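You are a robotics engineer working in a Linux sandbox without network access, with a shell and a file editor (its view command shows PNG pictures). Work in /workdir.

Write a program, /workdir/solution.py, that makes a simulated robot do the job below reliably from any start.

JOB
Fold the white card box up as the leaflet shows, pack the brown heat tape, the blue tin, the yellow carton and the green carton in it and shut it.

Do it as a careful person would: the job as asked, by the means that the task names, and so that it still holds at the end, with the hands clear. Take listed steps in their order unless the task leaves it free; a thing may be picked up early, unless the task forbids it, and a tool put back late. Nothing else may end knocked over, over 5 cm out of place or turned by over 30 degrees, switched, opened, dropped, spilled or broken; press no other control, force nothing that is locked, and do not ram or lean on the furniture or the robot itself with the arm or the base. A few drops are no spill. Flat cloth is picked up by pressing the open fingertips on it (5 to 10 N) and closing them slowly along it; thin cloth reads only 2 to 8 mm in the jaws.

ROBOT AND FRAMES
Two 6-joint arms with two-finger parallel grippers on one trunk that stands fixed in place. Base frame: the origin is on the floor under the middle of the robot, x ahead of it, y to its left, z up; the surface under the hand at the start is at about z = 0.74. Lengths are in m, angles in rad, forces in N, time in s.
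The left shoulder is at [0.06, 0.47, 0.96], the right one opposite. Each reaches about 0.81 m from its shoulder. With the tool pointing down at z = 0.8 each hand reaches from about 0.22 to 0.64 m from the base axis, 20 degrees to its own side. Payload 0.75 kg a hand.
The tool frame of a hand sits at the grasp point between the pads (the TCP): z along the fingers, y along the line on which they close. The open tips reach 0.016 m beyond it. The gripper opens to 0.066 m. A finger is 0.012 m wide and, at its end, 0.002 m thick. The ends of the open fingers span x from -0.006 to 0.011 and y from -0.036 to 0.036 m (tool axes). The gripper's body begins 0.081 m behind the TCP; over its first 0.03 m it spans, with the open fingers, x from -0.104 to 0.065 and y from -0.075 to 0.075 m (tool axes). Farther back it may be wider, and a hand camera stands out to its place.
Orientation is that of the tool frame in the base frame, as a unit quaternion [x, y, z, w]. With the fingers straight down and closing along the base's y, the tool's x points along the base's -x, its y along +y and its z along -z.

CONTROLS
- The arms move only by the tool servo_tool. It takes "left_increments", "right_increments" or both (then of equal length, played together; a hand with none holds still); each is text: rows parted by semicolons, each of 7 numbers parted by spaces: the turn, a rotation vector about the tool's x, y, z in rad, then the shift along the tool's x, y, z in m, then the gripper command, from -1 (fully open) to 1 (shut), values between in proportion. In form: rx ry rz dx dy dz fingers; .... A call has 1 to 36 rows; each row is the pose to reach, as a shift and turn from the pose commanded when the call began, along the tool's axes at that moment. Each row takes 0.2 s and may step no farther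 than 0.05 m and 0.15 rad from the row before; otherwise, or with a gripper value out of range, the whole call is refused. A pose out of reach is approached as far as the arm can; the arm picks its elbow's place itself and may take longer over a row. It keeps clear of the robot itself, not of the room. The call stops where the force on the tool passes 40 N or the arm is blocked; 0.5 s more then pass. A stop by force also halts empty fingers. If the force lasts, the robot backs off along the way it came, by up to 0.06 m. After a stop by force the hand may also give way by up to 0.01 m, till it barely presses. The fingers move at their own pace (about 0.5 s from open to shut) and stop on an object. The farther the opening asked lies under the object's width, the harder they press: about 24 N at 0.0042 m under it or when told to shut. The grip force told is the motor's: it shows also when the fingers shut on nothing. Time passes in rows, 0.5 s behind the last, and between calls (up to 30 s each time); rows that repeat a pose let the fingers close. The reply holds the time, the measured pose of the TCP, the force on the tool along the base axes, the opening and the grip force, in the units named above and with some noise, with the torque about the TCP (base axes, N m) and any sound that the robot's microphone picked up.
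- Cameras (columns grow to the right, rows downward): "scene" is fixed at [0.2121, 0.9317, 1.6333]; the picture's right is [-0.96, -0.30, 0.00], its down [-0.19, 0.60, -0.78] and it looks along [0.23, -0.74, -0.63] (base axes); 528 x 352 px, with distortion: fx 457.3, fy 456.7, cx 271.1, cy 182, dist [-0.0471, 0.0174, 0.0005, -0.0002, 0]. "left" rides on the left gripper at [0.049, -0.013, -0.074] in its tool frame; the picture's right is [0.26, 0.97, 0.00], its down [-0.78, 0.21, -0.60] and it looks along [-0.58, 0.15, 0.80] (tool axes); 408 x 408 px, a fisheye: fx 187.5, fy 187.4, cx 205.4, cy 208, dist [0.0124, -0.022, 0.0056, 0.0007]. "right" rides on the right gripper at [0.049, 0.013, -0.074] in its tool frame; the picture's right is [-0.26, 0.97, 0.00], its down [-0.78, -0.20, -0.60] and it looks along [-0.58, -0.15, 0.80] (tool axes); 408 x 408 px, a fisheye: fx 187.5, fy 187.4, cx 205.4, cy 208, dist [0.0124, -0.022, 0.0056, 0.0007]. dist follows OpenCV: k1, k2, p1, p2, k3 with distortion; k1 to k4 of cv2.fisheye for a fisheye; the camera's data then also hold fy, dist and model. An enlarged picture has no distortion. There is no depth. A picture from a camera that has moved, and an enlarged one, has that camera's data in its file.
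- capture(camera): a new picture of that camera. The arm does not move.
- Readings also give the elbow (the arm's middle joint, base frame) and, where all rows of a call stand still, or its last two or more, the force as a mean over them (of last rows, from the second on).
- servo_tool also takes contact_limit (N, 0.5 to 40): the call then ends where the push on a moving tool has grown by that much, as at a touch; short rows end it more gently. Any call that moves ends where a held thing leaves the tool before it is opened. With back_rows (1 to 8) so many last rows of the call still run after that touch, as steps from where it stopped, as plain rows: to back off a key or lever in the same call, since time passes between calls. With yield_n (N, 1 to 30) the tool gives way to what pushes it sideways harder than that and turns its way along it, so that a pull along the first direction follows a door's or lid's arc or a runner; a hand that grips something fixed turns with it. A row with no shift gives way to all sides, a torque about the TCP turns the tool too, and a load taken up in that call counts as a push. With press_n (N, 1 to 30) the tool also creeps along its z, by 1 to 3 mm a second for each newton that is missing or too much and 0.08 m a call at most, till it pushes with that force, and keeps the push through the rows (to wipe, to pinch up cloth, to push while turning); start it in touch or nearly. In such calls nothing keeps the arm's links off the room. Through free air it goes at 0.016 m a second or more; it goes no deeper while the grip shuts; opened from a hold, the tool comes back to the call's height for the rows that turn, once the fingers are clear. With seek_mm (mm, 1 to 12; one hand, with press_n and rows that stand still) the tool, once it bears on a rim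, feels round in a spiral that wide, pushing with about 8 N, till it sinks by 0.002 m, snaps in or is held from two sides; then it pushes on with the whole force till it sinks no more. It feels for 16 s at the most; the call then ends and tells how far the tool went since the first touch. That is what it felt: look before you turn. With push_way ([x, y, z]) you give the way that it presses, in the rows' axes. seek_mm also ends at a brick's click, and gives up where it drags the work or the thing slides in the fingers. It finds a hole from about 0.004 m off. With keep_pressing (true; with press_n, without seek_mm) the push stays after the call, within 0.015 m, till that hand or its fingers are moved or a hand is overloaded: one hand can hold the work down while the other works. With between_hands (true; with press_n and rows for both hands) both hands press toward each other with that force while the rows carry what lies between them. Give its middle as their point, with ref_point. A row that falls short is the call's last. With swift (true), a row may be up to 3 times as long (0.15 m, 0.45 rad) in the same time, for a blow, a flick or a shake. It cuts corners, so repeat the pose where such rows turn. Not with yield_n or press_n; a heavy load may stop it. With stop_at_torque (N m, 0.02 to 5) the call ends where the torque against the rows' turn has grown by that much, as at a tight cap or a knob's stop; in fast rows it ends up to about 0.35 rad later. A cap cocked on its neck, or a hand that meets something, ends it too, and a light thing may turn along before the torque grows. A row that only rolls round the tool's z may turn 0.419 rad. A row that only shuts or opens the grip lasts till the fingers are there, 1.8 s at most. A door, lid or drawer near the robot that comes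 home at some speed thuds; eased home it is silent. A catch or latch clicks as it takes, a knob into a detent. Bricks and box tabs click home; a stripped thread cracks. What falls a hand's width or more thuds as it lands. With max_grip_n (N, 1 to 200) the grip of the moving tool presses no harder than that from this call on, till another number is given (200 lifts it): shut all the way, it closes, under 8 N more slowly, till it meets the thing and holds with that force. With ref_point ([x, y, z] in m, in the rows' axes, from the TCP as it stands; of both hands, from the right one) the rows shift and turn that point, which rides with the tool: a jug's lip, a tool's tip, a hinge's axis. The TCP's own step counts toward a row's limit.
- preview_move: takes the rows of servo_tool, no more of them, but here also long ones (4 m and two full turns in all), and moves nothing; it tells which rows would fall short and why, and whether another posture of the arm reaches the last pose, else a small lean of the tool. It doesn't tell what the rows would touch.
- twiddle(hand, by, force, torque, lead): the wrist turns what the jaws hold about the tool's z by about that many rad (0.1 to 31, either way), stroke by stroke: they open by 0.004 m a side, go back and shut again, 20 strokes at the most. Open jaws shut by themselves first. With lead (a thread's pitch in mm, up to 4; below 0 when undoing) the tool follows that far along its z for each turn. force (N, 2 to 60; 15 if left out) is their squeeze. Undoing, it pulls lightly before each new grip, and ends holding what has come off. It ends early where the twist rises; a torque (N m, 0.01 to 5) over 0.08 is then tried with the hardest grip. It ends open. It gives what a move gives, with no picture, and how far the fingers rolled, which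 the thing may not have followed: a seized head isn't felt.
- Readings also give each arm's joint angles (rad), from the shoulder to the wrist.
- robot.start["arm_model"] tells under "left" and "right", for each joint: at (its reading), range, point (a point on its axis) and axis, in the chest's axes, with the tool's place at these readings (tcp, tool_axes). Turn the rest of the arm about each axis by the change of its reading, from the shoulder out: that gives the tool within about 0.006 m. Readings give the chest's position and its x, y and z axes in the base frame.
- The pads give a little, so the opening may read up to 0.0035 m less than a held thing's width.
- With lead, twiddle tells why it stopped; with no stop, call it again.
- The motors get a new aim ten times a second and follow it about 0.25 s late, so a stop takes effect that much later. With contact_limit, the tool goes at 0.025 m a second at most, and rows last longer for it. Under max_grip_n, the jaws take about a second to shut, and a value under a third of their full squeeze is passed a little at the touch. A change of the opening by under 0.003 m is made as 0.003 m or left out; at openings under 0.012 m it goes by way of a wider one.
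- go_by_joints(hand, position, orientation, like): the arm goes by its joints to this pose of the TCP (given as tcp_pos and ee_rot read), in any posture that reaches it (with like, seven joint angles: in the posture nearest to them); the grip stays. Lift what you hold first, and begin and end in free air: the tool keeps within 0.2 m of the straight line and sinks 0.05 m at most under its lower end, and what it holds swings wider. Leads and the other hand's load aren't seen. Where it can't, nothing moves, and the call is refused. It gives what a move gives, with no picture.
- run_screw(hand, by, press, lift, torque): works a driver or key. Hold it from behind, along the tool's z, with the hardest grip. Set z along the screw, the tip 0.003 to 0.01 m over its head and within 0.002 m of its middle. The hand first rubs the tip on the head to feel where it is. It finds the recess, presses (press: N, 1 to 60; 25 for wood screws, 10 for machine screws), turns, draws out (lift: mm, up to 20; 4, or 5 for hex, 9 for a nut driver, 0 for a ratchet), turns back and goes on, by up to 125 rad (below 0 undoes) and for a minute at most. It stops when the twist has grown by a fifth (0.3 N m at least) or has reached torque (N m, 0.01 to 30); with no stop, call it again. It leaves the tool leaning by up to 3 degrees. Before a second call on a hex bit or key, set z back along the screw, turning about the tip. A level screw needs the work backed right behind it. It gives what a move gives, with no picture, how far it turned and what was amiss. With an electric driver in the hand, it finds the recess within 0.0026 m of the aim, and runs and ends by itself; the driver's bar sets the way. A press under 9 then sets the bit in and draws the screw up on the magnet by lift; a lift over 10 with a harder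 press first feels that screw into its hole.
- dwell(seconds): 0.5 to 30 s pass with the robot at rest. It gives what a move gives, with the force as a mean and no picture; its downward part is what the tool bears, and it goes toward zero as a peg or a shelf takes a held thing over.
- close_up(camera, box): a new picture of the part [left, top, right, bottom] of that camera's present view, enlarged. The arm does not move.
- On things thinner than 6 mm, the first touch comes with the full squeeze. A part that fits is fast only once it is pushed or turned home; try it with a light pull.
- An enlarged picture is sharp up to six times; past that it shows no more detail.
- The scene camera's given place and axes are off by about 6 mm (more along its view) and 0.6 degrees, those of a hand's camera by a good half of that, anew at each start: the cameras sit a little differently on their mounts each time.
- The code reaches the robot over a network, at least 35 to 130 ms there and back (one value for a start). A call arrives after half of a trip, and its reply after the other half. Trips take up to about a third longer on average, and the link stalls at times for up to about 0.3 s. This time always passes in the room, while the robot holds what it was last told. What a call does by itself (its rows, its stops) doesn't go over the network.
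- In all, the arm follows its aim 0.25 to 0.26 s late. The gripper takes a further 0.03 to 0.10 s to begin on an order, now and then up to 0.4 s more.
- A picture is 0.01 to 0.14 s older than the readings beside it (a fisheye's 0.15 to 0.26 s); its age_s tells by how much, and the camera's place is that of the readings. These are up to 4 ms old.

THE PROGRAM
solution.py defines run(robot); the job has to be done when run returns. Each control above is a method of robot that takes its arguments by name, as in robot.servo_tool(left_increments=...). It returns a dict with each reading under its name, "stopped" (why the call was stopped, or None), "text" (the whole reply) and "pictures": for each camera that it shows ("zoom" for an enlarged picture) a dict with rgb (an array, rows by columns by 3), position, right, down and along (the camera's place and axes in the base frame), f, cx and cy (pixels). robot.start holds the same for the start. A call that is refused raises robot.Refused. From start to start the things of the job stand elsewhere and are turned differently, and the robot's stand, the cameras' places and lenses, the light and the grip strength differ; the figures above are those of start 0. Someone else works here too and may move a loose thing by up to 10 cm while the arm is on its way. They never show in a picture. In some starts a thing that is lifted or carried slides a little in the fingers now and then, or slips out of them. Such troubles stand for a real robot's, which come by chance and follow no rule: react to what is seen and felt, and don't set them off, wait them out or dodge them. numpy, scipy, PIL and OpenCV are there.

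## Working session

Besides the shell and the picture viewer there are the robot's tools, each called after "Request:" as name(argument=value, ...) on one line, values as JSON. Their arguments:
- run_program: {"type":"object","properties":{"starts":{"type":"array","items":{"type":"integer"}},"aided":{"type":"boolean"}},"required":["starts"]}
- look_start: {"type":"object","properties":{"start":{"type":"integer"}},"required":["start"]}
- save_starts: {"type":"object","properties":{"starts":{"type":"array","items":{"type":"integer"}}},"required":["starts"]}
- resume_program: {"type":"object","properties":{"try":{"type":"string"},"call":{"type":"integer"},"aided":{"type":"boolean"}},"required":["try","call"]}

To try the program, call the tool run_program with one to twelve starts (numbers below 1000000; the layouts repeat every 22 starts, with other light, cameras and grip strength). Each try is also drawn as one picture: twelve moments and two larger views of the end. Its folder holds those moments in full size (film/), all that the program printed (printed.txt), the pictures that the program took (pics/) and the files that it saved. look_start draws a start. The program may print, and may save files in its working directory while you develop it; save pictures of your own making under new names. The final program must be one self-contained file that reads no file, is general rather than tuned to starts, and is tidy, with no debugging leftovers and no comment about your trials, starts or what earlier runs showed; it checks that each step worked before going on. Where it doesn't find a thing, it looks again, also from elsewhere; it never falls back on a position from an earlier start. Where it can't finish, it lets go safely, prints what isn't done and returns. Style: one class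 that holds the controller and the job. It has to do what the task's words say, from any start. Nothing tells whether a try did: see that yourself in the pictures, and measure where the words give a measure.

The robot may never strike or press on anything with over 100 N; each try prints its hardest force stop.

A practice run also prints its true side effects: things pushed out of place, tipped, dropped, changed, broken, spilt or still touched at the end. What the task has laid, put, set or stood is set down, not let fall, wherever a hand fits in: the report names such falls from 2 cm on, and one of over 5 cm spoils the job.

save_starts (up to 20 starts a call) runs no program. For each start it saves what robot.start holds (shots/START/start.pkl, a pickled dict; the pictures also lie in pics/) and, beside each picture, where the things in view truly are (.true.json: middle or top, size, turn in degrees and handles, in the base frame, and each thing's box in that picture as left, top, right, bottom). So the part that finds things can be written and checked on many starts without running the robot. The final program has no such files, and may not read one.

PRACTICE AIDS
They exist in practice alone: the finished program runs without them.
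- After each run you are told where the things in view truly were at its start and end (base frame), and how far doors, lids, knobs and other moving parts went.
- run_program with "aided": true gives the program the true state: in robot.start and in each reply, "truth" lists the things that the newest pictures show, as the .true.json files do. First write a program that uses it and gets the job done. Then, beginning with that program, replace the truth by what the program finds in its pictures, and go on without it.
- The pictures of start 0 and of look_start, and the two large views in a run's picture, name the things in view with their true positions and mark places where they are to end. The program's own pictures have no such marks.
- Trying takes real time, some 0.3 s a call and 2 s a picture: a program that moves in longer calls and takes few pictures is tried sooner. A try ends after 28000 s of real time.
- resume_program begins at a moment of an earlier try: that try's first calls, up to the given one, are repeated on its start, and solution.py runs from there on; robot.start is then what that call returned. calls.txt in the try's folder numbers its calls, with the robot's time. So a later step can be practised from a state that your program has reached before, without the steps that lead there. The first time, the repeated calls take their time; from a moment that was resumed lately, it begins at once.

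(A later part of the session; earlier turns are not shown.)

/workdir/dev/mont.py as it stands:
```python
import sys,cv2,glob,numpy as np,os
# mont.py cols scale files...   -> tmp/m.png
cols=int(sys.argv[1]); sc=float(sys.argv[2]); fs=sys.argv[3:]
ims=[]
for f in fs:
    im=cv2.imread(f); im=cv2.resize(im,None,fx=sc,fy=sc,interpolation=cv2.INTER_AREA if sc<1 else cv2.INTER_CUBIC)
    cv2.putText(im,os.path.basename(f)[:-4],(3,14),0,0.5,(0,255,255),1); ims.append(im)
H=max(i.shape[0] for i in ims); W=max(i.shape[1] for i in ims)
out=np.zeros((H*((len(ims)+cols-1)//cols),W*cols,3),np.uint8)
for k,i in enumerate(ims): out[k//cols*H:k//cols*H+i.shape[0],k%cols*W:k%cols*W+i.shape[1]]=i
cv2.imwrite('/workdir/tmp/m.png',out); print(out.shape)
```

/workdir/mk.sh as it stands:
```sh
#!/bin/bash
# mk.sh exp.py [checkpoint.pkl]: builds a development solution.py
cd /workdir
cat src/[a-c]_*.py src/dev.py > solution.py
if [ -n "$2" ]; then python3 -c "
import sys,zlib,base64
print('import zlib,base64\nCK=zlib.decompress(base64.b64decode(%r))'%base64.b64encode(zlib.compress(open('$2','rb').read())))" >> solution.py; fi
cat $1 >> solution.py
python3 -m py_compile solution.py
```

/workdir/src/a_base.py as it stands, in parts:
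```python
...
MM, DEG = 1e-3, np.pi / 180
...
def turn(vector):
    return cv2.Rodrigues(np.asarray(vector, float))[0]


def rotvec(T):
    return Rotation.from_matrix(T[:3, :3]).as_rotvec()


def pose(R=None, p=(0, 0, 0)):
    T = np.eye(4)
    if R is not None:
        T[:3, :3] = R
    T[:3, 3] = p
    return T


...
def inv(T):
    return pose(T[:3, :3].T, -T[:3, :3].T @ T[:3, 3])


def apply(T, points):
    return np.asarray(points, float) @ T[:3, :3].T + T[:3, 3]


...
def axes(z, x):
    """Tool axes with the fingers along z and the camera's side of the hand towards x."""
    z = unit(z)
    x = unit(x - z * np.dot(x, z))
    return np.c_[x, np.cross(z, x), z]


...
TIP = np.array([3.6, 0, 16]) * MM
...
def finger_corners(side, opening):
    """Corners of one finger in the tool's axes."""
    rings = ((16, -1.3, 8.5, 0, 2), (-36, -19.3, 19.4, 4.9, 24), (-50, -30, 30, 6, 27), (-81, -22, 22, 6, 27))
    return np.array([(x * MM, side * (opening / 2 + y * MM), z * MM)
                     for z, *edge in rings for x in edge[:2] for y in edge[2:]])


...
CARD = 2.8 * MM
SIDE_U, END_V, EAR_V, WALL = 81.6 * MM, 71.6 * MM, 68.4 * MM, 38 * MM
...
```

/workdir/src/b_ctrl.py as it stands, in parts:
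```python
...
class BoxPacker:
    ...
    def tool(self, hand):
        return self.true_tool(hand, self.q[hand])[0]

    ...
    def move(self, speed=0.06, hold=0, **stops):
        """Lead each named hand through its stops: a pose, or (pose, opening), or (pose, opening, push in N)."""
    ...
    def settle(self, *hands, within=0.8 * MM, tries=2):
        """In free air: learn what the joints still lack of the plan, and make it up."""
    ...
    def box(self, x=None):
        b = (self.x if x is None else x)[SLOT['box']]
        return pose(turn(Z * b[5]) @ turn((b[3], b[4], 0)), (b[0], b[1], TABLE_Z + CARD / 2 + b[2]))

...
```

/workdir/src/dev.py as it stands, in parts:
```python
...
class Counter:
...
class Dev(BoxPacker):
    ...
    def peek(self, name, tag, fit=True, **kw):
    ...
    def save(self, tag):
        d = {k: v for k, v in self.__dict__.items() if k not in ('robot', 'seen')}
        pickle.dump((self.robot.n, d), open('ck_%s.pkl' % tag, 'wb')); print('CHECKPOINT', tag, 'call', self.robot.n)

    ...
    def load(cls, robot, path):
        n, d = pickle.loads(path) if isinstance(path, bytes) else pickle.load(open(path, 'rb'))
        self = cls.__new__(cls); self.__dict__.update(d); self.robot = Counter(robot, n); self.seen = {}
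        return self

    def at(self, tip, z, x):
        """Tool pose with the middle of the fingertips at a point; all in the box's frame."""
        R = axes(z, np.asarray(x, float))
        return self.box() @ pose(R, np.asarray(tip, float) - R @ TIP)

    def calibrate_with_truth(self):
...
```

View /workdir/tmp/m.png

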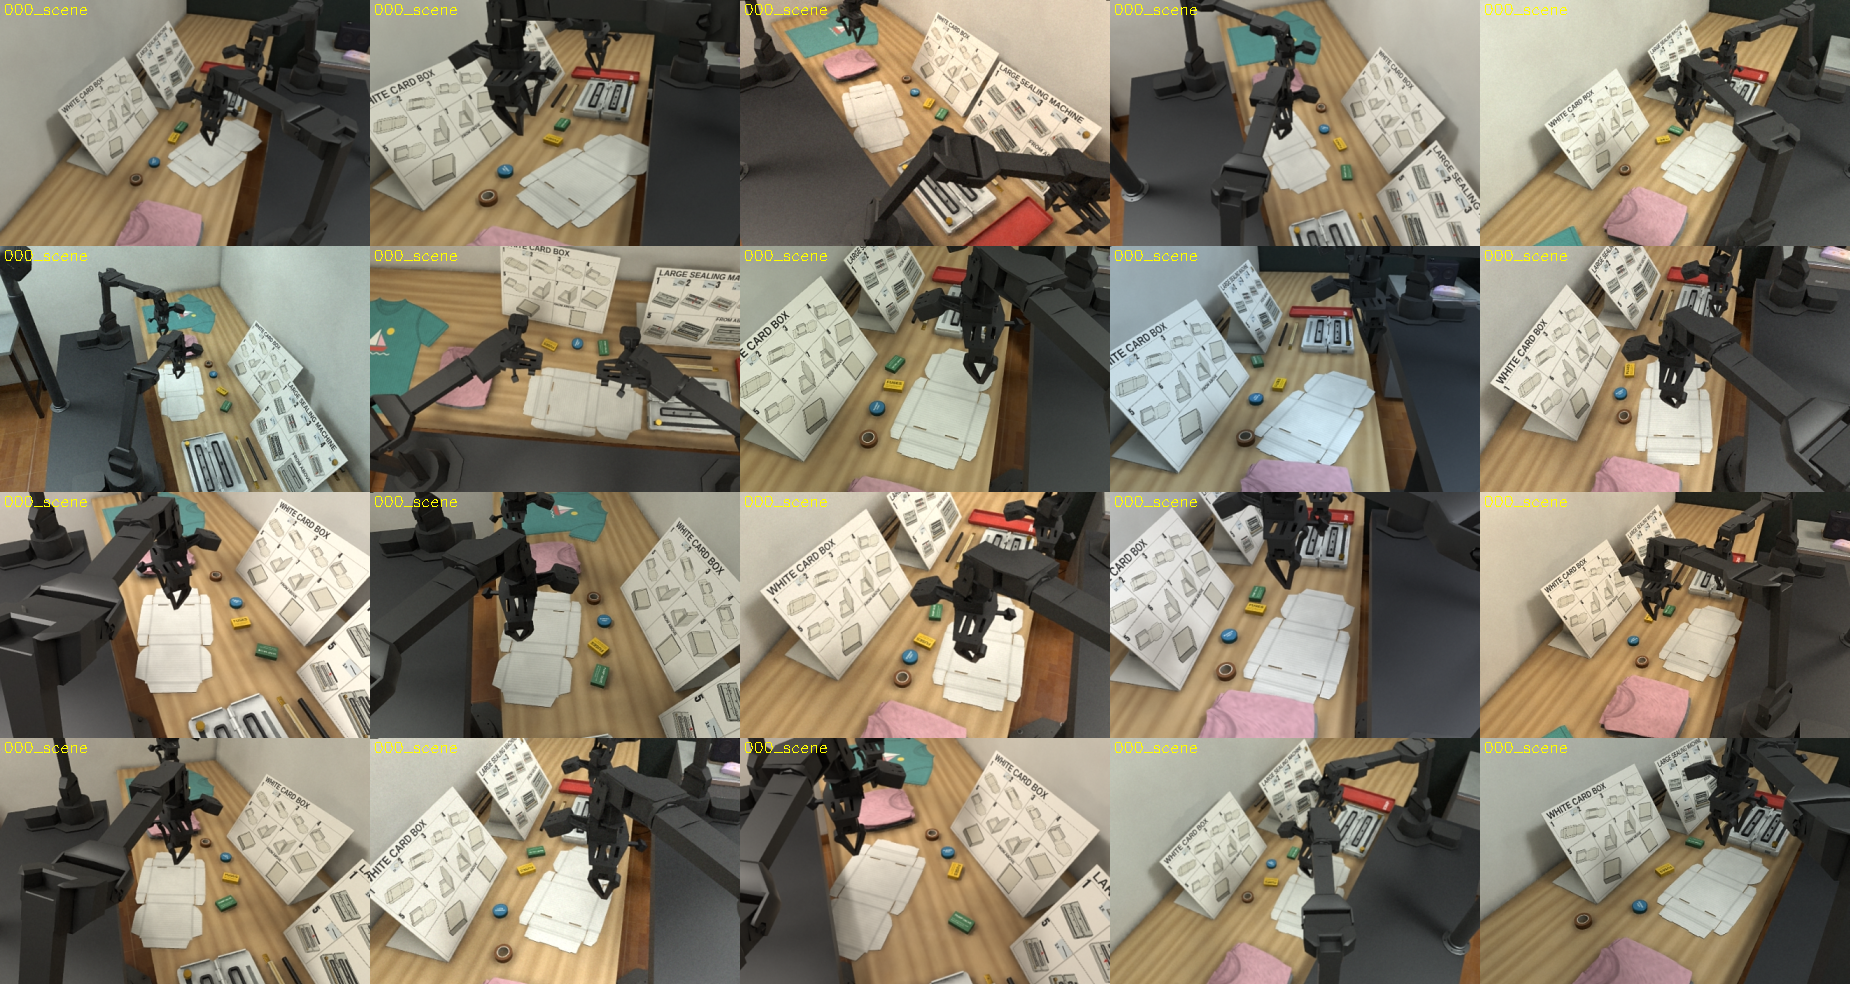

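```bash
cd /workdir && python3 - <<'E'
import json,glob,numpy as np
for i in range(22):
    T={}
    for f in sorted(glob.glob(f'shots/{i}/pics/*.true.json')):
        d=json.load(open(f))
        d=d if isinstance(d,list) else d.get('things',d)
        for t in d: T[t['name']]=t
    b=T.get('white card box')
    if not b: print(i,'no box',list(T)); continue
    c=np.array(b['centre'][:2]);a=np.radians(b['yaw']-180);R=np.array([[np.cos(a),np.sin(a)],[-np.sin(a),np.cos(a)]])
    s='%2d c %s a %4.0f '%(i,(c*1000).round(),np.degrees((a+np.pi)%(2*np.pi)-np.pi))
    for n,t in T.items():
        if 'white card box' in n or 'goal' in n: continue
        if 'centre' in t: s+=' | %s %s'%(n[:9],((R@(np.array(t['centre'][:2])-c))*1000).round().astype(int))
    print(s)
print(json.dumps(T['white card box']));print([json.dumps(t) for n,t in T.items() if 'goal' in n][:2]); print([json.dumps(t) for n,t in T.items() if 'side' in n][:1])
E
```

```text
 0 c [398.  46.] a  -28  | brown hea [ 98 282] | blue tin [118 178] | yellow ca [166  28] | green car [198 -46]
 1 c [350. 114.] a  -29  | brown hea [115 210] | blue tin [170 117] | yellow ca [187 -85] | green car [ 234 -175] | brass thu [ 117 -366] | folded pi [-115  313]
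 2 c [352. 134.] a  -16  | brown hea [198 116] | blue tin [203   7] | yellow ca [238 -87] | green car [ 266 -167] | brass thu [ 103 -637]
 3 c [328. 158.] a   11  | brown hea [231  56] | blue tin [178 -57] | yellow ca [ 194 -156] | green car [ 143 -280] | folded pi [126 267]
 4 c [348. 102.] a   -8  | brown hea [216 207] | blue tin [ 209 -212] | yellow ca [190 -19] | green car [ 179 -101] | brass thu [ -21 -372]
 5 c [387. 117.] a   -8  | brown hea [174 120] | blue tin [187  28] | yellow ca [ 212 -107] | green car [ 213 -212]
 6 c [339.  55.] a   -5  | brown hea [128 213] | blue tin [231  -2] | yellow ca [209 105] | green car [ 230 -105]
 7 c [401.  51.] a   -5  | brown hea [159 145] | blue tin [180  46] | yellow ca [169 -47] | green car [ 203 -135] | brass thu [ -44 -369]
 8 c [435. 117.] a  -24  | brown hea [114 144] | blue tin [191  -2] | yellow ca [ 172 -102] | green car [ 327 -188] | brass thu [  74 -438]
 9 c [397. 115.] a   11  | brown hea [163   5] | blue tin [188 -83] | yellow ca [ 168 -187] | green car [ 163 -319] | brass thu [-152 -406]
10 c [394.  66.] a  -20  | brown hea [150 214] | blue tin [208  64] | yellow ca [211 -32] | green car [ 271 -148] | brass thu [  65 -380]
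11 c [390.  95.] a  -16  | brown hea [157 134] | blue tin [194  34] | yellow ca [178 -71] | green car [ 187 -168] | folded pi [-24 304]
12 c [415.  65.] a    6  | brown hea [192 127] | blue tin [194  54] | yellow ca [169 -11] | green car [ 165 -138] | brass thu [ -79 -372]
13 c [352. 128.] a   -8  | brown hea [154 119] | blue tin [202   5] | yellow ca [ 177 -122] | green car [ 202 -193] | brass thu [ -15 -447]
14 c [320. 108.] a   -8  | brown hea [149 167] | blue tin [234  86] | yellow ca [246 -72] | green car [ 197 -150] | brass thu [   7 -374]
15 c [371. 103.] a  -18  | brown hea [122 219] | blue tin [202 127] | yellow ca [212  11] | green car [ 187 -106] | brass thu [  69 -362] | folded pi [-29 349]
16 c [417.   6.] a   -7  | brown hea [104 222] | blue tin [178 100] | yellow ca [180 -87] | green car [ 186 -182] | brass thu [ -52 -328]
17 c [327.  89.] a  -37  | brown hea [ 98 225] | blue tin [174 158] | yellow ca [219  87] | green car [283 -86] | folded pi [-124  288]
18 c [318.  23.] a    6  | brown hea [233  66] | blue tin [ 217 -126] | yellow ca [177 -35] | green car [ 153 -219]
19 c [384.  63.] a   -5  | brown hea [229 298] | blue tin [134 164] | yellow ca [174 -14] | green car [ 177 -210] | brass thu [ -80 -334]
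20 c [440. 133.] a  -10  | brown hea [153 111] | blue tin [164  22] | yellow ca [ 178 -179] | green car [ 152 -275] | brass thu [ -36 -459] | folded pi [-34 259]
21 c [418. 120.] a  -14  | brown hea [186  34] | blue tin [183 -39] | yellow ca [ 141 -247] | green car [ 224 -201]
{"name": "white card box", "centre": [0.418, 0.12, 0.741], "size": [0.163, 0.143, 0.003], "yaw": 166.0, "tilt": 0, "foot_top_z": [0.74, 0.743], "box": [157, 157, 241, 219]}
[]
['{"name": "white card box inside", "top": [0.417, 0.118, 0.743], "size": [0.136, 0.106], "yaw": 166.0}']
```

```bash
cd /workdir && cat > exp/e1.py <<'E'
def run(robot):
    j = Dev(Counter(robot)); j.verbose = True
    j.calibrate_with_truth()
    j.move(speed=0.2, hold=1, right=pose(axes(-Z, -X), (0.3, -0.25, 0.95)), left=j.at((-0.09, 0, 0.06), -Z, Y))
    j.save('cal')
E
./mk.sh exp/e1.py
```

```text
(no output)
```

Request:
run_program(starts=[7], aided=true)

```text
start 7: the program ran to its end; ended at 28 s after 15 calls; force stops 0; side effects: none; picture: runs/011_start7/film.png
truly, at the start (base frame, m): white card box middle [0.401, 0.051, 0.741], turned 175.0 degrees; brown heat tape middle [0.572, 0.182, 0.748], turned -19.0 degrees; white card box inside top [0.401, 0.05, 0.743], turned 175.0 degrees; blue tin middle [0.584, 0.081, 0.748], turned -91.0 degrees; yellow carton middle [0.565, -0.011, 0.748], turned -175.0 degrees; green carton middle [0.591, -0.101, 0.748], turned 74.0 degrees; white card box right lid wing middle [0.295, -0.119, 0.741], turned to 0.0 degrees (shut 90.0, open 0.0); white card box lid middle [0.386, -0.124, 0.741], turned to 0.0 degrees (shut 90.0, open 0.0); white card box lid flap middle [0.379, -0.205, 0.741], turned to 0.0 degrees (shut 90.0, open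 0.0); white card box right back ear middle [0.293, -0.03, 0.741], turned to 0.0 degrees (shut 90.0, open 0.0); white card box back wall middle [0.393, -0.039, 0.741], turned to -0.0 degrees (shut 90.0, open 0.0); brass thumb nut middle [0.325, -0.313, 0.773], turned -90.0 degrees; white card box right front ear middle [0.309, 0.151, 0.741], turned to 0.0 degrees (shut 90.0, open 0.0); white card box left lid wing middle [0.476, -0.135, 0.741], turned to 0.0 degrees (shut 90.0, open 0.0); white card box wall top middle [0.411, 0.164, 0.741], turned to 0.0 degrees (shut 90.0, open 0.0); white card box front wall middle [0.409, 0.142, 0.741], turned to -0.0 degrees (shut 90.0, open 0.0)
truly, at the end (base frame, m): white card box middle [0.401, 0.051, 0.741], turned 175.0 degrees; brown heat tape middle [0.572, 0.182, 0.748], turned -19.0 degrees; white card box inside top [0.401, 0.05, 0.743], turned 175.0 degrees; blue tin middle [0.584, 0.081, 0.748], turned -91.0 degrees; yellow carton middle [0.565, -0.011, 0.748], turned -175.0 degrees; green carton middle [0.591, -0.101, 0.748], turned 74.0 degrees; white card box right side middle [0.301, 0.06, 0.741], turned to 0.0 degrees (shut 90.0, open 0.0); white card box right back ear middle [0.293, -0.03, 0.741], turned to 0.0 degrees (shut 90.0, open 0.0); white card box right front ear middle [0.309, 0.151, 0.741], turned to 0.0 degrees (shut 90.0, open 0.0); white card box back wall middle [0.393, -0.039, 0.741], turned to -0.0 degrees (shut 90.0, open 0.0); white card box front wall middle [0.409, 0.142, 0.741], turned to -0.0 degrees (shut 90.0, open 0.0); white card box wall top middle [0.411, 0.164, 0.741], turned to 0.0 degrees (shut 90.0, open 0.0); white card box inner wall middle [0.413, 0.186, 0.741], turned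 to 0.0 degrees (shut 90.0, open 0.0); brass thumb nut middle [0.325, -0.313, 0.773], turned -90.0 degrees; white card box right lid wing middle [0.295, -0.119, 0.741], turned to 0.0 degrees (shut 90.0, open 0.0); white card box left side middle [0.501, 0.042, 0.741], turned to 0.0 degrees (shut 90.0, open 0.0)
truly, parts that move: white card box right lid wing turns from 90 (shut) to 0 (open) degrees: 0 at the start, 0 to 0 on the way, 0 at the end; white card box lid turns from 90 (shut) to 0 (open) degrees: 0 at the start, 0 to 0 on the way, 0 at the end; white card box lid flap turns from 90 (shut) to 0 (open) degrees: 0 at the start, 0 to 0 on the way, 0 at the end; white card box right back ear turns from 90 (shut) to 0 (open) degrees: 0 at the start, 0 to 0 on the way, 0 at the end; white card box back wall turns from 90 (shut) to 0 (open) degrees: -0 at the start, -0 to -0 on the way, -0 at the end; white card box right front ear turns from 90 (shut) to 0 (open) degrees: 0 at the start, 0 to 0 on the way, 0 at the end; white card box left lid wing turns from 90 (shut) to 0 (open) degrees: 0 at the start, 0 to 0 on the way, 0 at the end; white card box wall top turns from 90 (shut) to 0 (open) degrees: 0 at the start, 0 to 0 on the way, 0 at the end
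  #1 r tip [ -74.9 -359.7  222.2] miss [-1.3 -0.9 -0.4] w 66.0/0N F [4.6 6.9 1.9] l tip [-32.4  -2.6  73.4] miss [1.1 0.3 0.8] w 66.0/0N F [-7.1 10.5  1.7]
fingers left 0.9880952380952381 [-4.1  3.6  5.1]
#3 cal box 394.5 48.7 -5.8 (T [401.0  51.0 741.0] -5 tilt 0) fit 0.96
  #4 l tip [43.2  2.4 54.0] miss [-0.6 -0.0 -0.5] w 66.0/0N F [-1.9 -1.7  1.4]
#5 cal box 400.4 51.3 -5.0 (T [401.0  51.0 741.0] -5 tilt 0) fit 0.97
  #6 l tip [-87.2 -17.4  58.1] miss [-0.4 -0.4  0.3] w 66.0/0N F [ 1.6 -1.1  1.6]
#7 cal box 400.4 50.9 -4.6 (T [401.0  51.0 741.0] -5 tilt 0) fit 0.99
  #8 l tip [-124.4  241.3  221.2] miss [-1.0  1.2 -1.4] w 66.0/0N F [ 7.1 -4.2  1.7] r tip [ -26.2 -101.8   74.6] miss [-0.8  0.5  1.9] w 66.0/0N F [-4.1 -8.0  1.7]
fingers right 1.0 [-1.2 -0.3  3.2]
#10 cal box 400.4 50.1 -4.5 (T [401.0  51.0 741.0] -5 tilt 0) fit 0.98
  #11 r tip [ 44.3 -91.1  55.9] miss [-0.3  0.5  1.3] w 66.0/0N F [-1.5  2.2  1.7]
#12 cal box 399.8 49.9 -4.9 (T [401.0  51.0 741.0] -5 tilt 0) fit 0.87
  #13 r tip [-79.7 -96.9  59.6] miss [0.1 0.4 1.7] w 66.0/0N F [-1.2  0.7  2.0]
#14 cal box 399.9 49.9 -4.9 (T [401.0  51.0 741.0] -5 tilt 0) fit 0.96
  #15 r tip [ -78.5 -309.1  191.1] miss [-1.3 -1.4 -1.6] w 66.0/0N F [ 4.3  7.1 -0.6] l tip [-89.7   1.8  60.6] miss [0.3 1.8 0.6] w 66.0/0N F [-6.0  9.3  1.3]
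CHECKPOINT cal call 15
```

```bash
cd /workdir && cat >> src/dev.py <<'E'

    def finger_at(self, R, opening, side, point):
        """Tool pose (box frame in) with one finger's inner tip edge over a point and its lowest corner at that height."""
        inner = R @ (TIP + side * opening / 2 * Y)
        corners = finger_corners(side, opening)[:4] @ R.T
        p = np.asarray(point, float) - inner
        p[2] = point[2] - corners[:, 2].min()
        return self.box() @ pose(R, p)

    def go(self, speed=0.06, hold=0, opt={}, **stops):
        play = self.play
        self.play = lambda routes, hold: play(routes, hold, **opt)
        try: self.move(speed, hold, **stops)
        finally: del self.play
E
cat > exp/e2.py <<'E'
def run(robot):
    j = Dev.load(robot, CK); j.verbose = True
    R0 = axes(-Z, Y); ax = Y
    R = lambda deg: turn(ax * deg * DEG) @ R0
    A = np.array([-SIDE_U + 6 * MM, 0, CARD / 2])
    w = 50 * MM
    j.move(hold=1, left=(j.finger_at(R(-2.5), w, 1, A + 6 * MM * Z), w))
    j.settle('left')
    j.peek('left', 'above')
    j.move(speed=0.02, hold=1, left=(j.finger_at(R(-2.5), w, 1, A), w, -5 * Z))
    j.peek('left', 'down')
    w = 43 * MM
    j.move(speed=0.02, hold=1, left=(j.finger_at(R(-2.5), w, 1, A), w, -5 * Z))
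    j.go(speed=0.02, hold=3, opt=dict(max_grip_n=3), left=(j.finger_at(R(-2.5), w, 1, A), 0.0, -5 * Z))
    j.peek('left', 'squeezed', fit=False)
    for a in (15, 30, 45):
        j.move(speed=0.05, hold=2, left=(j.finger_at(R(a), w, 1, A), 0.0, -5 * Z))
        j.peek('left', 'lift', fit=False)
    j.peek('scene', 'lift', fit=False)
    j.save('lift')
E
./mk.sh exp/e2.py runs/011_start7/ck_cal.pkl
```

```text
(no output)
```

Request:
resume_program(try="011_start7", call=15, aided=true)

```text
start 7: the program crashed; ended at 45 s after 12 calls; force stops 0; side effects: none; picture: runs/012_start7/film.png
truly, at the start (base frame, m): white card box middle [0.401, 0.051, 0.741], turned 175.0 degrees; brown heat tape middle [0.572, 0.182, 0.748], turned -19.0 degrees; white card box inside top [0.401, 0.05, 0.743], turned 175.0 degrees; blue tin middle [0.584, 0.081, 0.748], turned -91.0 degrees; yellow carton middle [0.565, -0.011, 0.748], turned -175.0 degrees; green carton middle [0.591, -0.101, 0.748], turned 74.0 degrees; white card box right lid wing middle [0.295, -0.119, 0.741], turned to 0.0 degrees (shut 90.0, open 0.0); white card box lid middle [0.386, -0.124, 0.741], turned to 0.0 degrees (shut 90.0, open 0.0); white card box lid flap middle [0.379, -0.205, 0.741], turned to 0.0 degrees (shut 90.0, open 0.0); white card box right back ear middle [0.293, -0.03, 0.741], turned to 0.0 degrees (shut 90.0, open 0.0); white card box back wall middle [0.393, -0.039, 0.741], turned to -0.0 degrees (shut 90.0, open 0.0); brass thumb nut middle [0.325, -0.313, 0.773], turned -90.0 degrees; white card box right front ear middle [0.309, 0.151, 0.741], turned to 0.0 degrees (shut 90.0, open 0.0); white card box left lid wing middle [0.476, -0.135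, 0.741], turned to 0.0 degrees (shut 90.0, open 0.0); white card box wall top middle [0.411, 0.164, 0.741], turned to 0.0 degrees (shut 90.0, open 0.0); white card box front wall middle [0.409, 0.142, 0.741], turned to -0.0 degrees (shut 90.0, open 0.0)
truly, at the end (base frame, m): white card box middle [0.394, 0.051, 0.741], turned 176.0 degrees; brown heat tape middle [0.572, 0.182, 0.748], turned -19.0 degrees; white card box inside top [0.394, 0.05, 0.743], turned 176.0 degrees; blue tin middle [0.584, 0.081, 0.748], turned -91.0 degrees; yellow carton middle [0.565, -0.011, 0.748], turned -175.0 degrees; green carton middle [0.591, -0.101, 0.748], turned 74.0 degrees; white card box right side middle [0.293, 0.059, 0.742], turned to 0.1 degrees (shut 90.0, open 0.0); white card box right back ear middle [0.287, -0.031, 0.742], turned to 0.1 degrees (shut 90.0, open 0.0); white card box right front ear middle [0.3, 0.15, 0.742], turned to 0.0 degrees (shut 90.0, open 0.0); white card box front wall middle [0.4, 0.142, 0.742], turned to 0.0 degrees (shut 90.0, open 0.0); white card box back wall middle [0.387, -0.039, 0.742], turned to 0.0 degrees (shut 90.0, open 0.0); white card box wall top middle [0.402, 0.164, 0.742], turned to -0.0 degrees (shut 90.0, open 0.0); white card box inner wall middle [0.403, 0.186, 0.742], turned to -0.0 degrees (shut 90.0, open 0.0); white card box right lid wing middle [0.29, -0.12, 0.742], turned to 0.0 degrees (shut 90.0, open 0.0); white card box left side middle [0.494, 0.044, 0.741], turned to -0.0 degrees (shut 90.0, open 0.0); brass thumb nut middle [0.325, -0.313, 0.773], turned -90.0 degrees
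truly, parts that move: white card box right lid wing turns from 90 (shut) to 0 (open) degrees: 0 at the start, 0 to 0 on the way, 0 at the end; white card box lid turns from 90 (shut) to 0 (open) degrees: 0 at the start, 0 to 0 on the way, -0 at the end; white card box lid flap turns from 90 (shut) to 0 (open) degrees: 0 at the start, 0 to 0 on the way, 0 at the end; white card box right back ear turns from 90 (shut) to 0 (open) degrees: 0 at the start, 0 to 0.1 on the way, 0.1 at the end; white card box back wall turns from 90 (shut) to 0 (open) degrees: -0 at the start, -0 to 0.1 on the way, 0 at the end; white card box right front ear turns from 90 (shut) to 0 (open) degrees: 0 at the start, 0 to 0 on the way, 0 at the end; white card box left lid wing turns from 90 (shut) to 0 (open) degrees: 0 at the start, 0 to 0 on the way, 0 at the end; white card box wall top turns from 90 (shut) to 0 (open) degrees: 0 at the start, 0 to 0 on the way, -0 at the end
  #16 l tip [-98.5   0.4   6.9] miss [2.1 0.4 0.6] w 49.9/0N F [ 2.4 -1.1  2.6]
  #17 l tip [-100.5    0.0    6.0] miss [ 0.0  0.0 -0.3] w 49.9/0N F [ 1.4 -0.7  3.0]
#18 above box 399.7 50.2 -4.9 (T [401.0  51.0 741.0] -5 tilt 0) fit 0.97
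  #19 l tip [-102.2    2.3   -0.5] miss [-1.6  2.3 -0.8] w 49.9/0N F [ 2.0 -1.5 11.0]
#20 down box 399.7 50.3 -5.0 (T [401.0  51.0 741.0] -5 tilt 0) fit 0.97
  #21 l tip [-99.8   1.9  -0.4] miss [-2.8  1.9 -0.8] w 42.4/0N F [-8.5 10.2 11.4]
  #22 l tip [-98.9   1.5  -0.1] miss [-1.8  1.5 -0.6] w 40.9/5N F [-6.0  6.8 11.0]
#23 squeezed box 399.7 50.3 -5.0 (T [400.0  50.0 741.0] -5 tilt 0)
  #24 l tip [-95.0   1.4   3.7] miss [ 1.4  1.4 -3.7] w 24.1/0N F [-1.6  2.3  6.3]
#25 lift box 399.7 50.3 -5.0 (T [396.0  51.0 741.0] -4 tilt 0)
  #26 l tip [-94.0   2.5   5.7] miss [ 0.2  2.5 -7.4] w 0.0/26N F [-11.1  10.1   2.5]
#27 lift box 399.7 50.3 -5.0 (T [394.0  51.0 741.0] -4 tilt 0)
Traceback (most recent call last):
  File "solution.py", line 772, in run
    j.move(speed=0.05, hold=2, left=(j.finger_at(R(a), w, 1, A), 0.0, -5 * Z))
    ~~~~~~^^^^^^^^^^^^^^^^^^^^^^^^^^^^^^^^^^^^^^^^^^^^^^^^^^^^^^^^^^^^^^^^^^^^
  File "solution.py", line 420, in move
    raise Trouble(f'the {h} hand cannot reach a place')
<run_path>.Trouble: the left hand cannot reach a place
```

```bash
cd /workdir && python3 dev/mont.py 3 0.75 runs/012_start7/o*.jpg
```

```text
(1224, 1836, 3)
```

View /workdir/tmp/m.png

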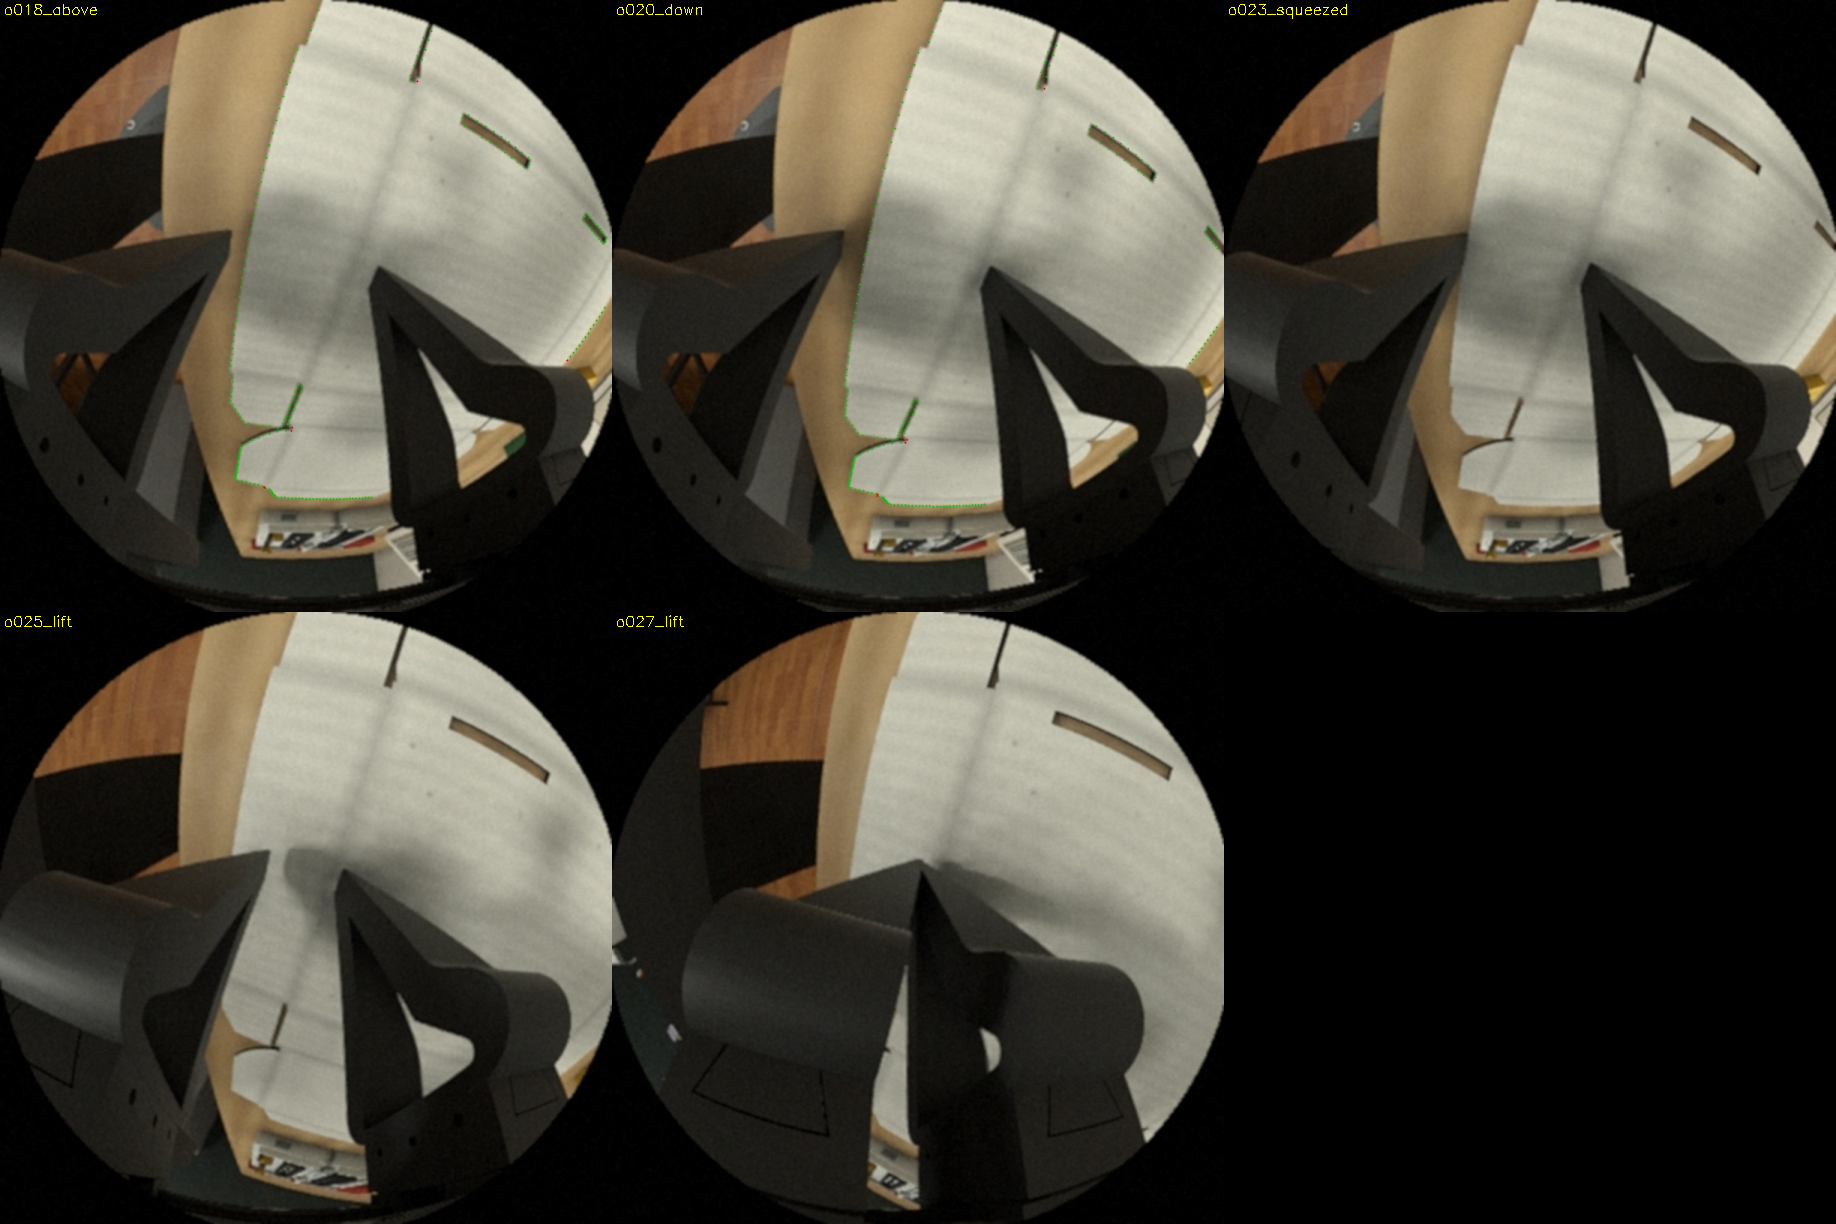

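```bash
cd /workdir && cat > exp/e2.py <<'E'
def run(robot):
    j = Dev.load(robot, CK); j.verbose = True
    R0 = axes(-Z, Y); ax = Y
    R = lambda deg: turn(ax * deg * DEG) @ R0
    A = np.array([-SIDE_U + 8 * MM, 0, CARD / 2])
    w = 52 * MM
    j.move(hold=1, left=(j.finger_at(R(-4), w, 1, A + 6 * MM * Z), w))
    j.settle('left')
    j.move(speed=0.02, hold=1, left=(j.finger_at(R(-4), w, 1, A), w, -8 * Z))
    w = 45 * MM
    j.move(speed=0.02, hold=1, left=(j.finger_at(R(-4), w, 1, A), w, -8 * Z))
    j.move(speed=0.02, hold=2, left=(j.finger_at(R(-4), w, 1, A), 41 * MM, -8 * Z))
    j.peek('left', 'squeezed', fit=False)
    for a in (-2, 0, 2, 4, 7, 10, 15, 20):
        j.move(speed=0.03, hold=2, left=(j.finger_at(R(a), w, 1, A), None, -8 * Z))
        T = inv(j.box()) @ j.tool('left')
        print('   roll', a, rotvec(T @ inv(pose(R0))) / DEG, 'A', apply(T, TIP + j.opening['left'] / 2 * Y) * 1000, 'B', apply(T, TIP - j.opening['left'] / 2 * Y) * 1000, j.reply['left_ft_torque'].__repr__())
        j.peek('left', 'lift', fit=False)
    j.save('lift')
E
./mk.sh exp/e2.py runs/011_start7/ck_cal.pkl
```

```text
(no output)
```

Request:
resume_program(try="011_start7", call=15, aided=true)

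```text
start 7: the program ran to its end; ended at 47 s after 22 calls; force stops 0; side effects: spares box is still touched; picture: runs/013_start7/film.png
truly, at the start (base frame, m): white card box middle [0.401, 0.051, 0.741], turned 175.0 degrees; brown heat tape middle [0.572, 0.182, 0.748], turned -19.0 degrees; white card box inside top [0.401, 0.05, 0.743], turned 175.0 degrees; blue tin middle [0.584, 0.081, 0.748], turned -91.0 degrees; yellow carton middle [0.565, -0.011, 0.748], turned -175.0 degrees; green carton middle [0.591, -0.101, 0.748], turned 74.0 degrees; white card box right lid wing middle [0.295, -0.119, 0.741], turned to 0.0 degrees (shut 90.0, open 0.0); white card box lid middle [0.386, -0.124, 0.741], turned to 0.0 degrees (shut 90.0, open 0.0); white card box lid flap middle [0.379, -0.205, 0.741], turned to 0.0 degrees (shut 90.0, open 0.0); white card box right back ear middle [0.293, -0.03, 0.741], turned to 0.0 degrees (shut 90.0, open 0.0); white card box back wall middle [0.393, -0.039, 0.741], turned to -0.0 degrees (shut 90.0, open 0.0); brass thumb nut middle [0.325, -0.313, 0.773], turned -90.0 degrees; white card box right front ear middle [0.309, 0.151, 0.741], turned to 0.0 degrees (shut 90.0, open 0.0); white card box left lid wing middle [0.476, -0.135, 0.741], turned to 0.0 degrees (shut 90.0, open 0.0); white card box wall top middle [0.411, 0.164, 0.741], turned to 0.0 degrees (shut 90.0, open 0.0); white card box front wall middle [0.409, 0.142, 0.741], turned to -0.0 degrees (shut 90.0, open 0.0)
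truly, at the end (base frame, m): white card box middle [0.4, 0.05, 0.741], turned 175.0 degrees; brown heat tape middle [0.572, 0.182, 0.748], turned -19.0 degrees; white card box inside top [0.4, 0.048, 0.743], turned 175.0 degrees; blue tin middle [0.584, 0.081, 0.748], turned -91.0 degrees; yellow carton middle [0.565, -0.011, 0.748], turned -175.0 degrees; green carton middle [0.591, -0.101, 0.748], turned 74.0 degrees; white card box right side middle [0.3, 0.058, 0.742], turned to 0.1 degrees (shut 90.0, open 0.0); white card box right back ear middle [0.293, -0.032, 0.742], turned to 0.2 degrees (shut 90.0, open 0.0); white card box right front ear middle [0.307, 0.149, 0.742], turned to 0.0 degrees (shut 90.0, open 0.0); white card box back wall middle [0.393, -0.041, 0.741], turned to 0.1 degrees (shut 90.0, open 0.0); white card box front wall middle [0.407, 0.14, 0.742], turned to 0.1 degrees (shut 90.0, open 0.0); white card box wall top middle [0.409, 0.163, 0.742], turned to -0.0 degrees (shut 90.0, open 0.0); white card box inner wall middle [0.411, 0.184, 0.742], turned to -0.0 degrees (shut 90.0, open 0.0); white card box right lid wing middle [0.295, -0.121, 0.742], turned to 0.0 degrees (shut 90.0, open 0.0); brass thumb nut middle [0.325, -0.313, 0.773], turned -90.0 degrees; white card box left side middle [0.501, 0.042, 0.742], turned to -0.0 degrees (shut 90.0, open 0.0)
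truly, parts that move: white card box right lid wing turns from 90 (shut) to 0 (open) degrees: 0 at the start, 0 to 0 on the way, 0 at the end; white card box lid turns from 90 (shut) to 0 (open) degrees: 0 at the start, 0 to 0 on the way, -0 at the end; white card box lid flap turns from 90 (shut) to 0 (open) degrees: 0 at the start, 0 to 0 on the way, 0 at the end; white card box right back ear turns from 90 (shut) to 0 (open) degrees: 0 at the start, 0 to 0.2 on the way, 0.2 at the end; white card box back wall turns from 90 (shut) to 0 (open) degrees: -0 at the start, -0 to 0.1 on the way, 0.1 at the end; white card box right front ear turns from 90 (shut) to 0 (open) degrees: 0 at the start, 0 to 0 on the way, 0 at the end; white card box left lid wing turns from 90 (shut) to 0 (open) degrees: 0 at the start, 0 to 0 on the way, 0 at the end; white card box wall top turns from 90 (shut) to 0 (open) degrees: 0 at the start, 0 to 0 on the way, -0 at the end
  #16 l tip [-98.0   0.8   6.1] miss [1.5 0.8 0.5] w 52.0/0N F [ 2.4 -1.3  2.6]
  #17 l tip [-99.1   0.2   5.5] miss [ 0.4  0.2 -0.1] w 52.0/0N F [ 5.8 -7.5 -4.4]
  #18 l tip [-101.7    2.4   -0.9] miss [-2.1  2.4 -0.5] w 51.7/0N F [ 0.0  1.1 15.8]
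  #19 l tip [-104.4    2.6   -1.1] miss [-8.3  2.6 -0.9] w 45.4/2N F [-10.5  13.4  17.8]
  #20 l tip [-101.0    1.5   -1.1] miss [-5.0  1.5 -0.9] w 40.9/0N F [-8.3  9.2 16.1]
#21 squeezed box 399.9 49.9 -4.9 (T [399.0  50.0 741.0] -5 tilt 0)
  #22 l tip [-100.9    1.3   -0.7] miss [-4.9  1.3 -1.3] w 40.9/0N F [-8.4 10.2 15.0]
   roll -2 [ 0.7 -1.8 -0.3] A [-80.5   1.2  -0.0] B [-121.4    1.4   -1.3] [0.01, -0.37, 0.18]
#23 lift box 399.9 49.9 -4.9 (T [400.0  50.0 741.0] -5 tilt 0)
  #24 l tip [-100.7    1.5    0.2] miss [-4.6  1.5 -1.2] w 40.8/0N F [-9.0  8.8 15.3]
   roll 0 [ 0.6  0.5 -0.0] A [-80.3   1.5   0.0] B [-121.1    1.5    0.4] [-0.01, -0.33, 0.11]
#25 lift box 399.9 49.9 -4.9 (T [400.0  50.0 741.0] -5 tilt 0)
  #26 l tip [-100.5    1.3    0.9] miss [-4.4  1.3 -1.4] w 40.8/0N F [-7.4  9.8 13.4]
   roll 2 [ 0.4  2.2 -0.3] A [-80.1   1.2   0.1] B [-120.9    1.4    1.7] [0.03, -0.31, 0.16]
#27 lift box 399.9 49.9 -4.9 (T [400.0  50.0 741.0] -5 tilt 0)
  #28 l tip [-100.3    1.6    1.7] miss [-4.2  1.6 -1.4] w 40.8/0N F [-8.4  9.5 13.4]
   roll 4 [ 0.8  4.2 -0.2] A [-79.9   1.5   0.2] B [-120.6    1.6    3.2] [0.03, -0.29, 0.07]
#29 lift box 399.9 49.9 -4.9 (T [400.0  50.0 741.0] -5 tilt 0)
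  #30 l tip [-99.9   1.2   2.7] miss [-4.0  1.2 -1.7] w 40.6/0N F [-8.1 10.3 13.2]
   roll 7 [ 0.7  7.1 -0.2] A [-79.8   1.2   0.1] B [-120.0    1.3    5.2] [-0.03, -0.32, 0.11]
#31 lift box 399.9 49.9 -4.9 (T [400.0  50.0 741.0] -5 tilt 0)
  #32 l tip [-99.6   1.3   3.8] miss [-3.8  1.3 -1.8] w 40.5/0N F [-8.5 10.0 14.3]
   roll 10 [ 0.6 10.2 -0.2] A [-79.6   1.2   0.2] B [-119.5    1.4    7.4] [0.05, -0.32, 0.18]
#33 lift box 399.9 49.9 -4.9 (T [400.0  50.0 741.0] -5 tilt 0)
  #34 l tip [-98.9   1.3   5.2] miss [-3.6  1.3 -2.5] w 40.5/0N F [-10.5   9.4  12.0]
   roll 15 [ 1.0 15.0 -0.6] A [-79.4   1.1   0.0] B [-118.5    1.4   10.5] [0.0, -0.24, 0.18]
#35 lift box 399.9 49.9 -4.9 (T [400.0  50.0 741.0] -5 tilt 0)
  #36 l tip [-98.1   1.4   6.5] miss [-3.4  1.4 -3.3] w 40.4/0N F [-10.8  10.2  12.3]
   roll 20 [ 0.9 19.7 -0.3] A [-79.1   1.3  -0.3] B [-117.1    1.4   13.3] [0.05, -0.24, 0.17]
#37 lift box 399.9 49.9 -4.9 (T [400.0  50.0 741.0] -5 tilt 0)
CHECKPOINT lift call 37
```

```bash
cd /workdir && cat > exp/e2.py <<'E'
def run(robot):
    j = Dev.load(robot, CK); j.verbose = True
    R0 = axes(-Z, Y); ax = Y
    R = lambda deg: turn(ax * deg * DEG) @ R0
    A = np.array([-SIDE_U + 9 * MM, 0, CARD / 2])
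    w = 49 * MM
    j.move(hold=1, left=(j.finger_at(R(-2), w, 1, A + 6 * MM * Z), w))
    j.settle('left')
    j.move(speed=0.02, hold=1, left=(j.finger_at(R(-2), w, 1, A), w, -4 * Z))
    w = 45 * MM
    j.go(speed=0.02, hold=4, opt=dict(max_grip_n=7), left=(j.finger_at(R(-2), w, 1, A), 0.0, -4 * Z))
    j.peek('left', 'squeezed', fit=False)
    for a in (0, 2, 4, 7, 10, 15, 20):
        j.move(speed=0.03, hold=2, left=(j.finger_at(R(a), w, 1, A), None, -4 * Z))
        T = inv(j.box()) @ j.tool('left')
        print('   roll', a, rotvec(T @ inv(pose(R0))) / DEG, 'A', apply(T, TIP + j.opening['left'] / 2 * Y) * 1000, 'B', apply(T, TIP - j.opening['left'] / 2 * Y) * 1000, j.reply['left_ft_torque'].__repr__())
        j.peek('left', 'lift', fit=False)
        if j.opening['left'] < .03: break
    j.save('lift')
E
./mk.sh exp/e2.py runs/011_start7/ck_cal.pkl
```

```text
(no output)
```

Request:
resume_program(try="011_start7", call=15, aided=true)

```text
start 7: the program ran to its end; ended at 38 s after 10 calls; force stops 0; side effects: spares box right side is still touched; picture: runs/014_start7/film.png
truly, at the start (base frame, m): white card box middle [0.401, 0.051, 0.741], turned 175.0 degrees; brown heat tape middle [0.572, 0.182, 0.748], turned -19.0 degrees; white card box inside top [0.401, 0.05, 0.743], turned 175.0 degrees; blue tin middle [0.584, 0.081, 0.748], turned -91.0 degrees; yellow carton middle [0.565, -0.011, 0.748], turned -175.0 degrees; green carton middle [0.591, -0.101, 0.748], turned 74.0 degrees; white card box right lid wing middle [0.295, -0.119, 0.741], turned to 0.0 degrees (shut 90.0, open 0.0); white card box lid middle [0.386, -0.124, 0.741], turned to 0.0 degrees (shut 90.0, open 0.0); white card box lid flap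 middle [0.379, -0.205, 0.741], turned to 0.0 degrees (shut 90.0, open 0.0); white card box right back ear middle [0.293, -0.03, 0.741], turned to 0.0 degrees (shut 90.0, open 0.0); white card box back wall middle [0.393, -0.039, 0.741], turned to -0.0 degrees (shut 90.0, open 0.0); brass thumb nut middle [0.325, -0.313, 0.773], turned -90.0 degrees; white card box right front ear middle [0.309, 0.151, 0.741], turned to 0.0 degrees (shut 90.0, open 0.0); white card box left lid wing middle [0.476, -0.135, 0.741], turned to 0.0 degrees (shut 90.0, open 0.0); white card box wall top middle [0.411, 0.164, 0.741], turned to 0.0 degrees (shut 90.0, open 0.0); white card box front wall middle [0.409, 0.142, 0.741], turned to -0.0 degrees (shut 90.0, open 0.0)
truly, at the end (base frame, m): white card box middle [0.398, 0.051, 0.741], turned 175.0 degrees; brown heat tape middle [0.572, 0.182, 0.748], turned -19.0 degrees; white card box inside top [0.398, 0.05, 0.743], turned 175.0 degrees; blue tin middle [0.584, 0.081, 0.748], turned -91.0 degrees; yellow carton middle [0.565, -0.011, 0.748], turned -175.0 degrees; green carton middle [0.591, -0.101, 0.748], turned 74.0 degrees; white card box right side middle [0.298, 0.061, 0.742], turned to 0.0 degrees (shut 90.0, open 0.0); white card box right back ear middle [0.29, -0.029, 0.742], turned to 0.0 degrees (shut 90.0, open 0.0); white card box right front ear middle [0.306, 0.152, 0.742], turned to 0.0 degrees (shut 90.0, open 0.0); white card box back wall middle [0.39, -0.039, 0.741], turned to 0.0 degrees (shut 90.0, open 0.0); white card box front wall middle [0.406, 0.142, 0.742], turned to 0.1 degrees (shut 90.0, open 0.0); white card box wall top middle [0.408, 0.164, 0.742], turned to -0.0 degrees (shut 90.0, open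 0.0); white card box inner wall middle [0.41, 0.186, 0.742], turned to -0.0 degrees (shut 90.0, open 0.0); white card box right lid wing middle [0.291, -0.118, 0.742], turned to 0.0 degrees (shut 90.0, open 0.0); brass thumb nut middle [0.325, -0.313, 0.773], turned -90.0 degrees; white card box left side middle [0.498, 0.042, 0.742], turned to -0.0 degrees (shut 90.0, open 0.0)
truly, parts that move: white card box right lid wing turns from 90 (shut) to 0 (open) degrees: 0 at the start, 0 to 0 on the way, 0 at the end; white card box lid turns from 90 (shut) to 0 (open) degrees: 0 at the start, 0 to 0 on the way, -0 at the end; white card box lid flap turns from 90 (shut) to 0 (open) degrees: 0 at the start, 0 to 0 on the way, 0 at the end; white card box right back ear turns from 90 (shut) to 0 (open) degrees: 0 at the start, 0 to 0 on the way, 0 at the end; white card box back wall turns from 90 (shut) to 0 (open) degrees: -0 at the start, -0 to 0.1 on the way, 0 at the end; white card box right front ear turns from 90 (shut) to 0 (open) degrees: 0 at the start, 0 to 0 on the way, 0 at the end; white card box left lid wing turns from 90 (shut) to 0 (open) degrees: 0 at the start, 0 to 0 on the way, 0 at the end; white card box wall top turns from 90 (shut) to 0 (open) degrees: 0 at the start, 0 to 0 on the way, -0 at the end
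  #16 l tip [-95.4   0.2   7.5] miss [1.7 0.2 1.0] w 49.0/0N F [1.6 0.0 3.2]
  #17 l tip [-97.4   0.5   5.9] miss [-0.4  0.5 -0.7] w 49.0/0N F [ 1.6 -1.6  2.9]
  #18 l tip [-97.6  -0.6   6.9] miss [-0.5 -0.6  0.3] w 49.0/0N F [ 5.8 -8.8 -4.8]
  #19 l tip [-99.4   1.2  -0.5] miss [-2.3  1.2 -1.1] w 48.9/0N F [-1.2  4.7  9.9]
  #20 l tip [-98.1   0.8  -0.4] miss [-3.0  0.8 -1.0] w 42.4/4N F [-5.9  6.6  8.0]
#21 squeezed box 399.9 49.9 -4.9 (T [401.0  51.0 741.0] -5 tilt 0)
  #22 l tip [-97.5   0.0   0.2] miss [-2.4  0.0 -1.2] w 32.5/0N F [-3.5  4.3  4.2]
   roll 0 [ 0.2  0.6 -0.3] A [-81.2  -0.1   0.0] B [-113.7    0.1    0.4] [0.1, 0.07, 0.1]
#23 lift box 399.9 49.9 -4.9 (T [403.0  49.0 741.0] -6 tilt 0)
  #24 l tip [-94.7   1.5   0.4] miss [ 0.4  1.5 -1.8] w 11.8/0N F [-5.9  6.2  4.9]
   roll 2 [ 0.1  2.3 -0.3] A [-88.8   1.5   0.2] B [-100.6    1.6    0.7] [-0.13, -0.08, 0.08]
#25 lift box 399.9 49.9 -4.9 (T [398.0  51.0 742.0] -5 tilt 0)
CHECKPOINT lift call 25
```

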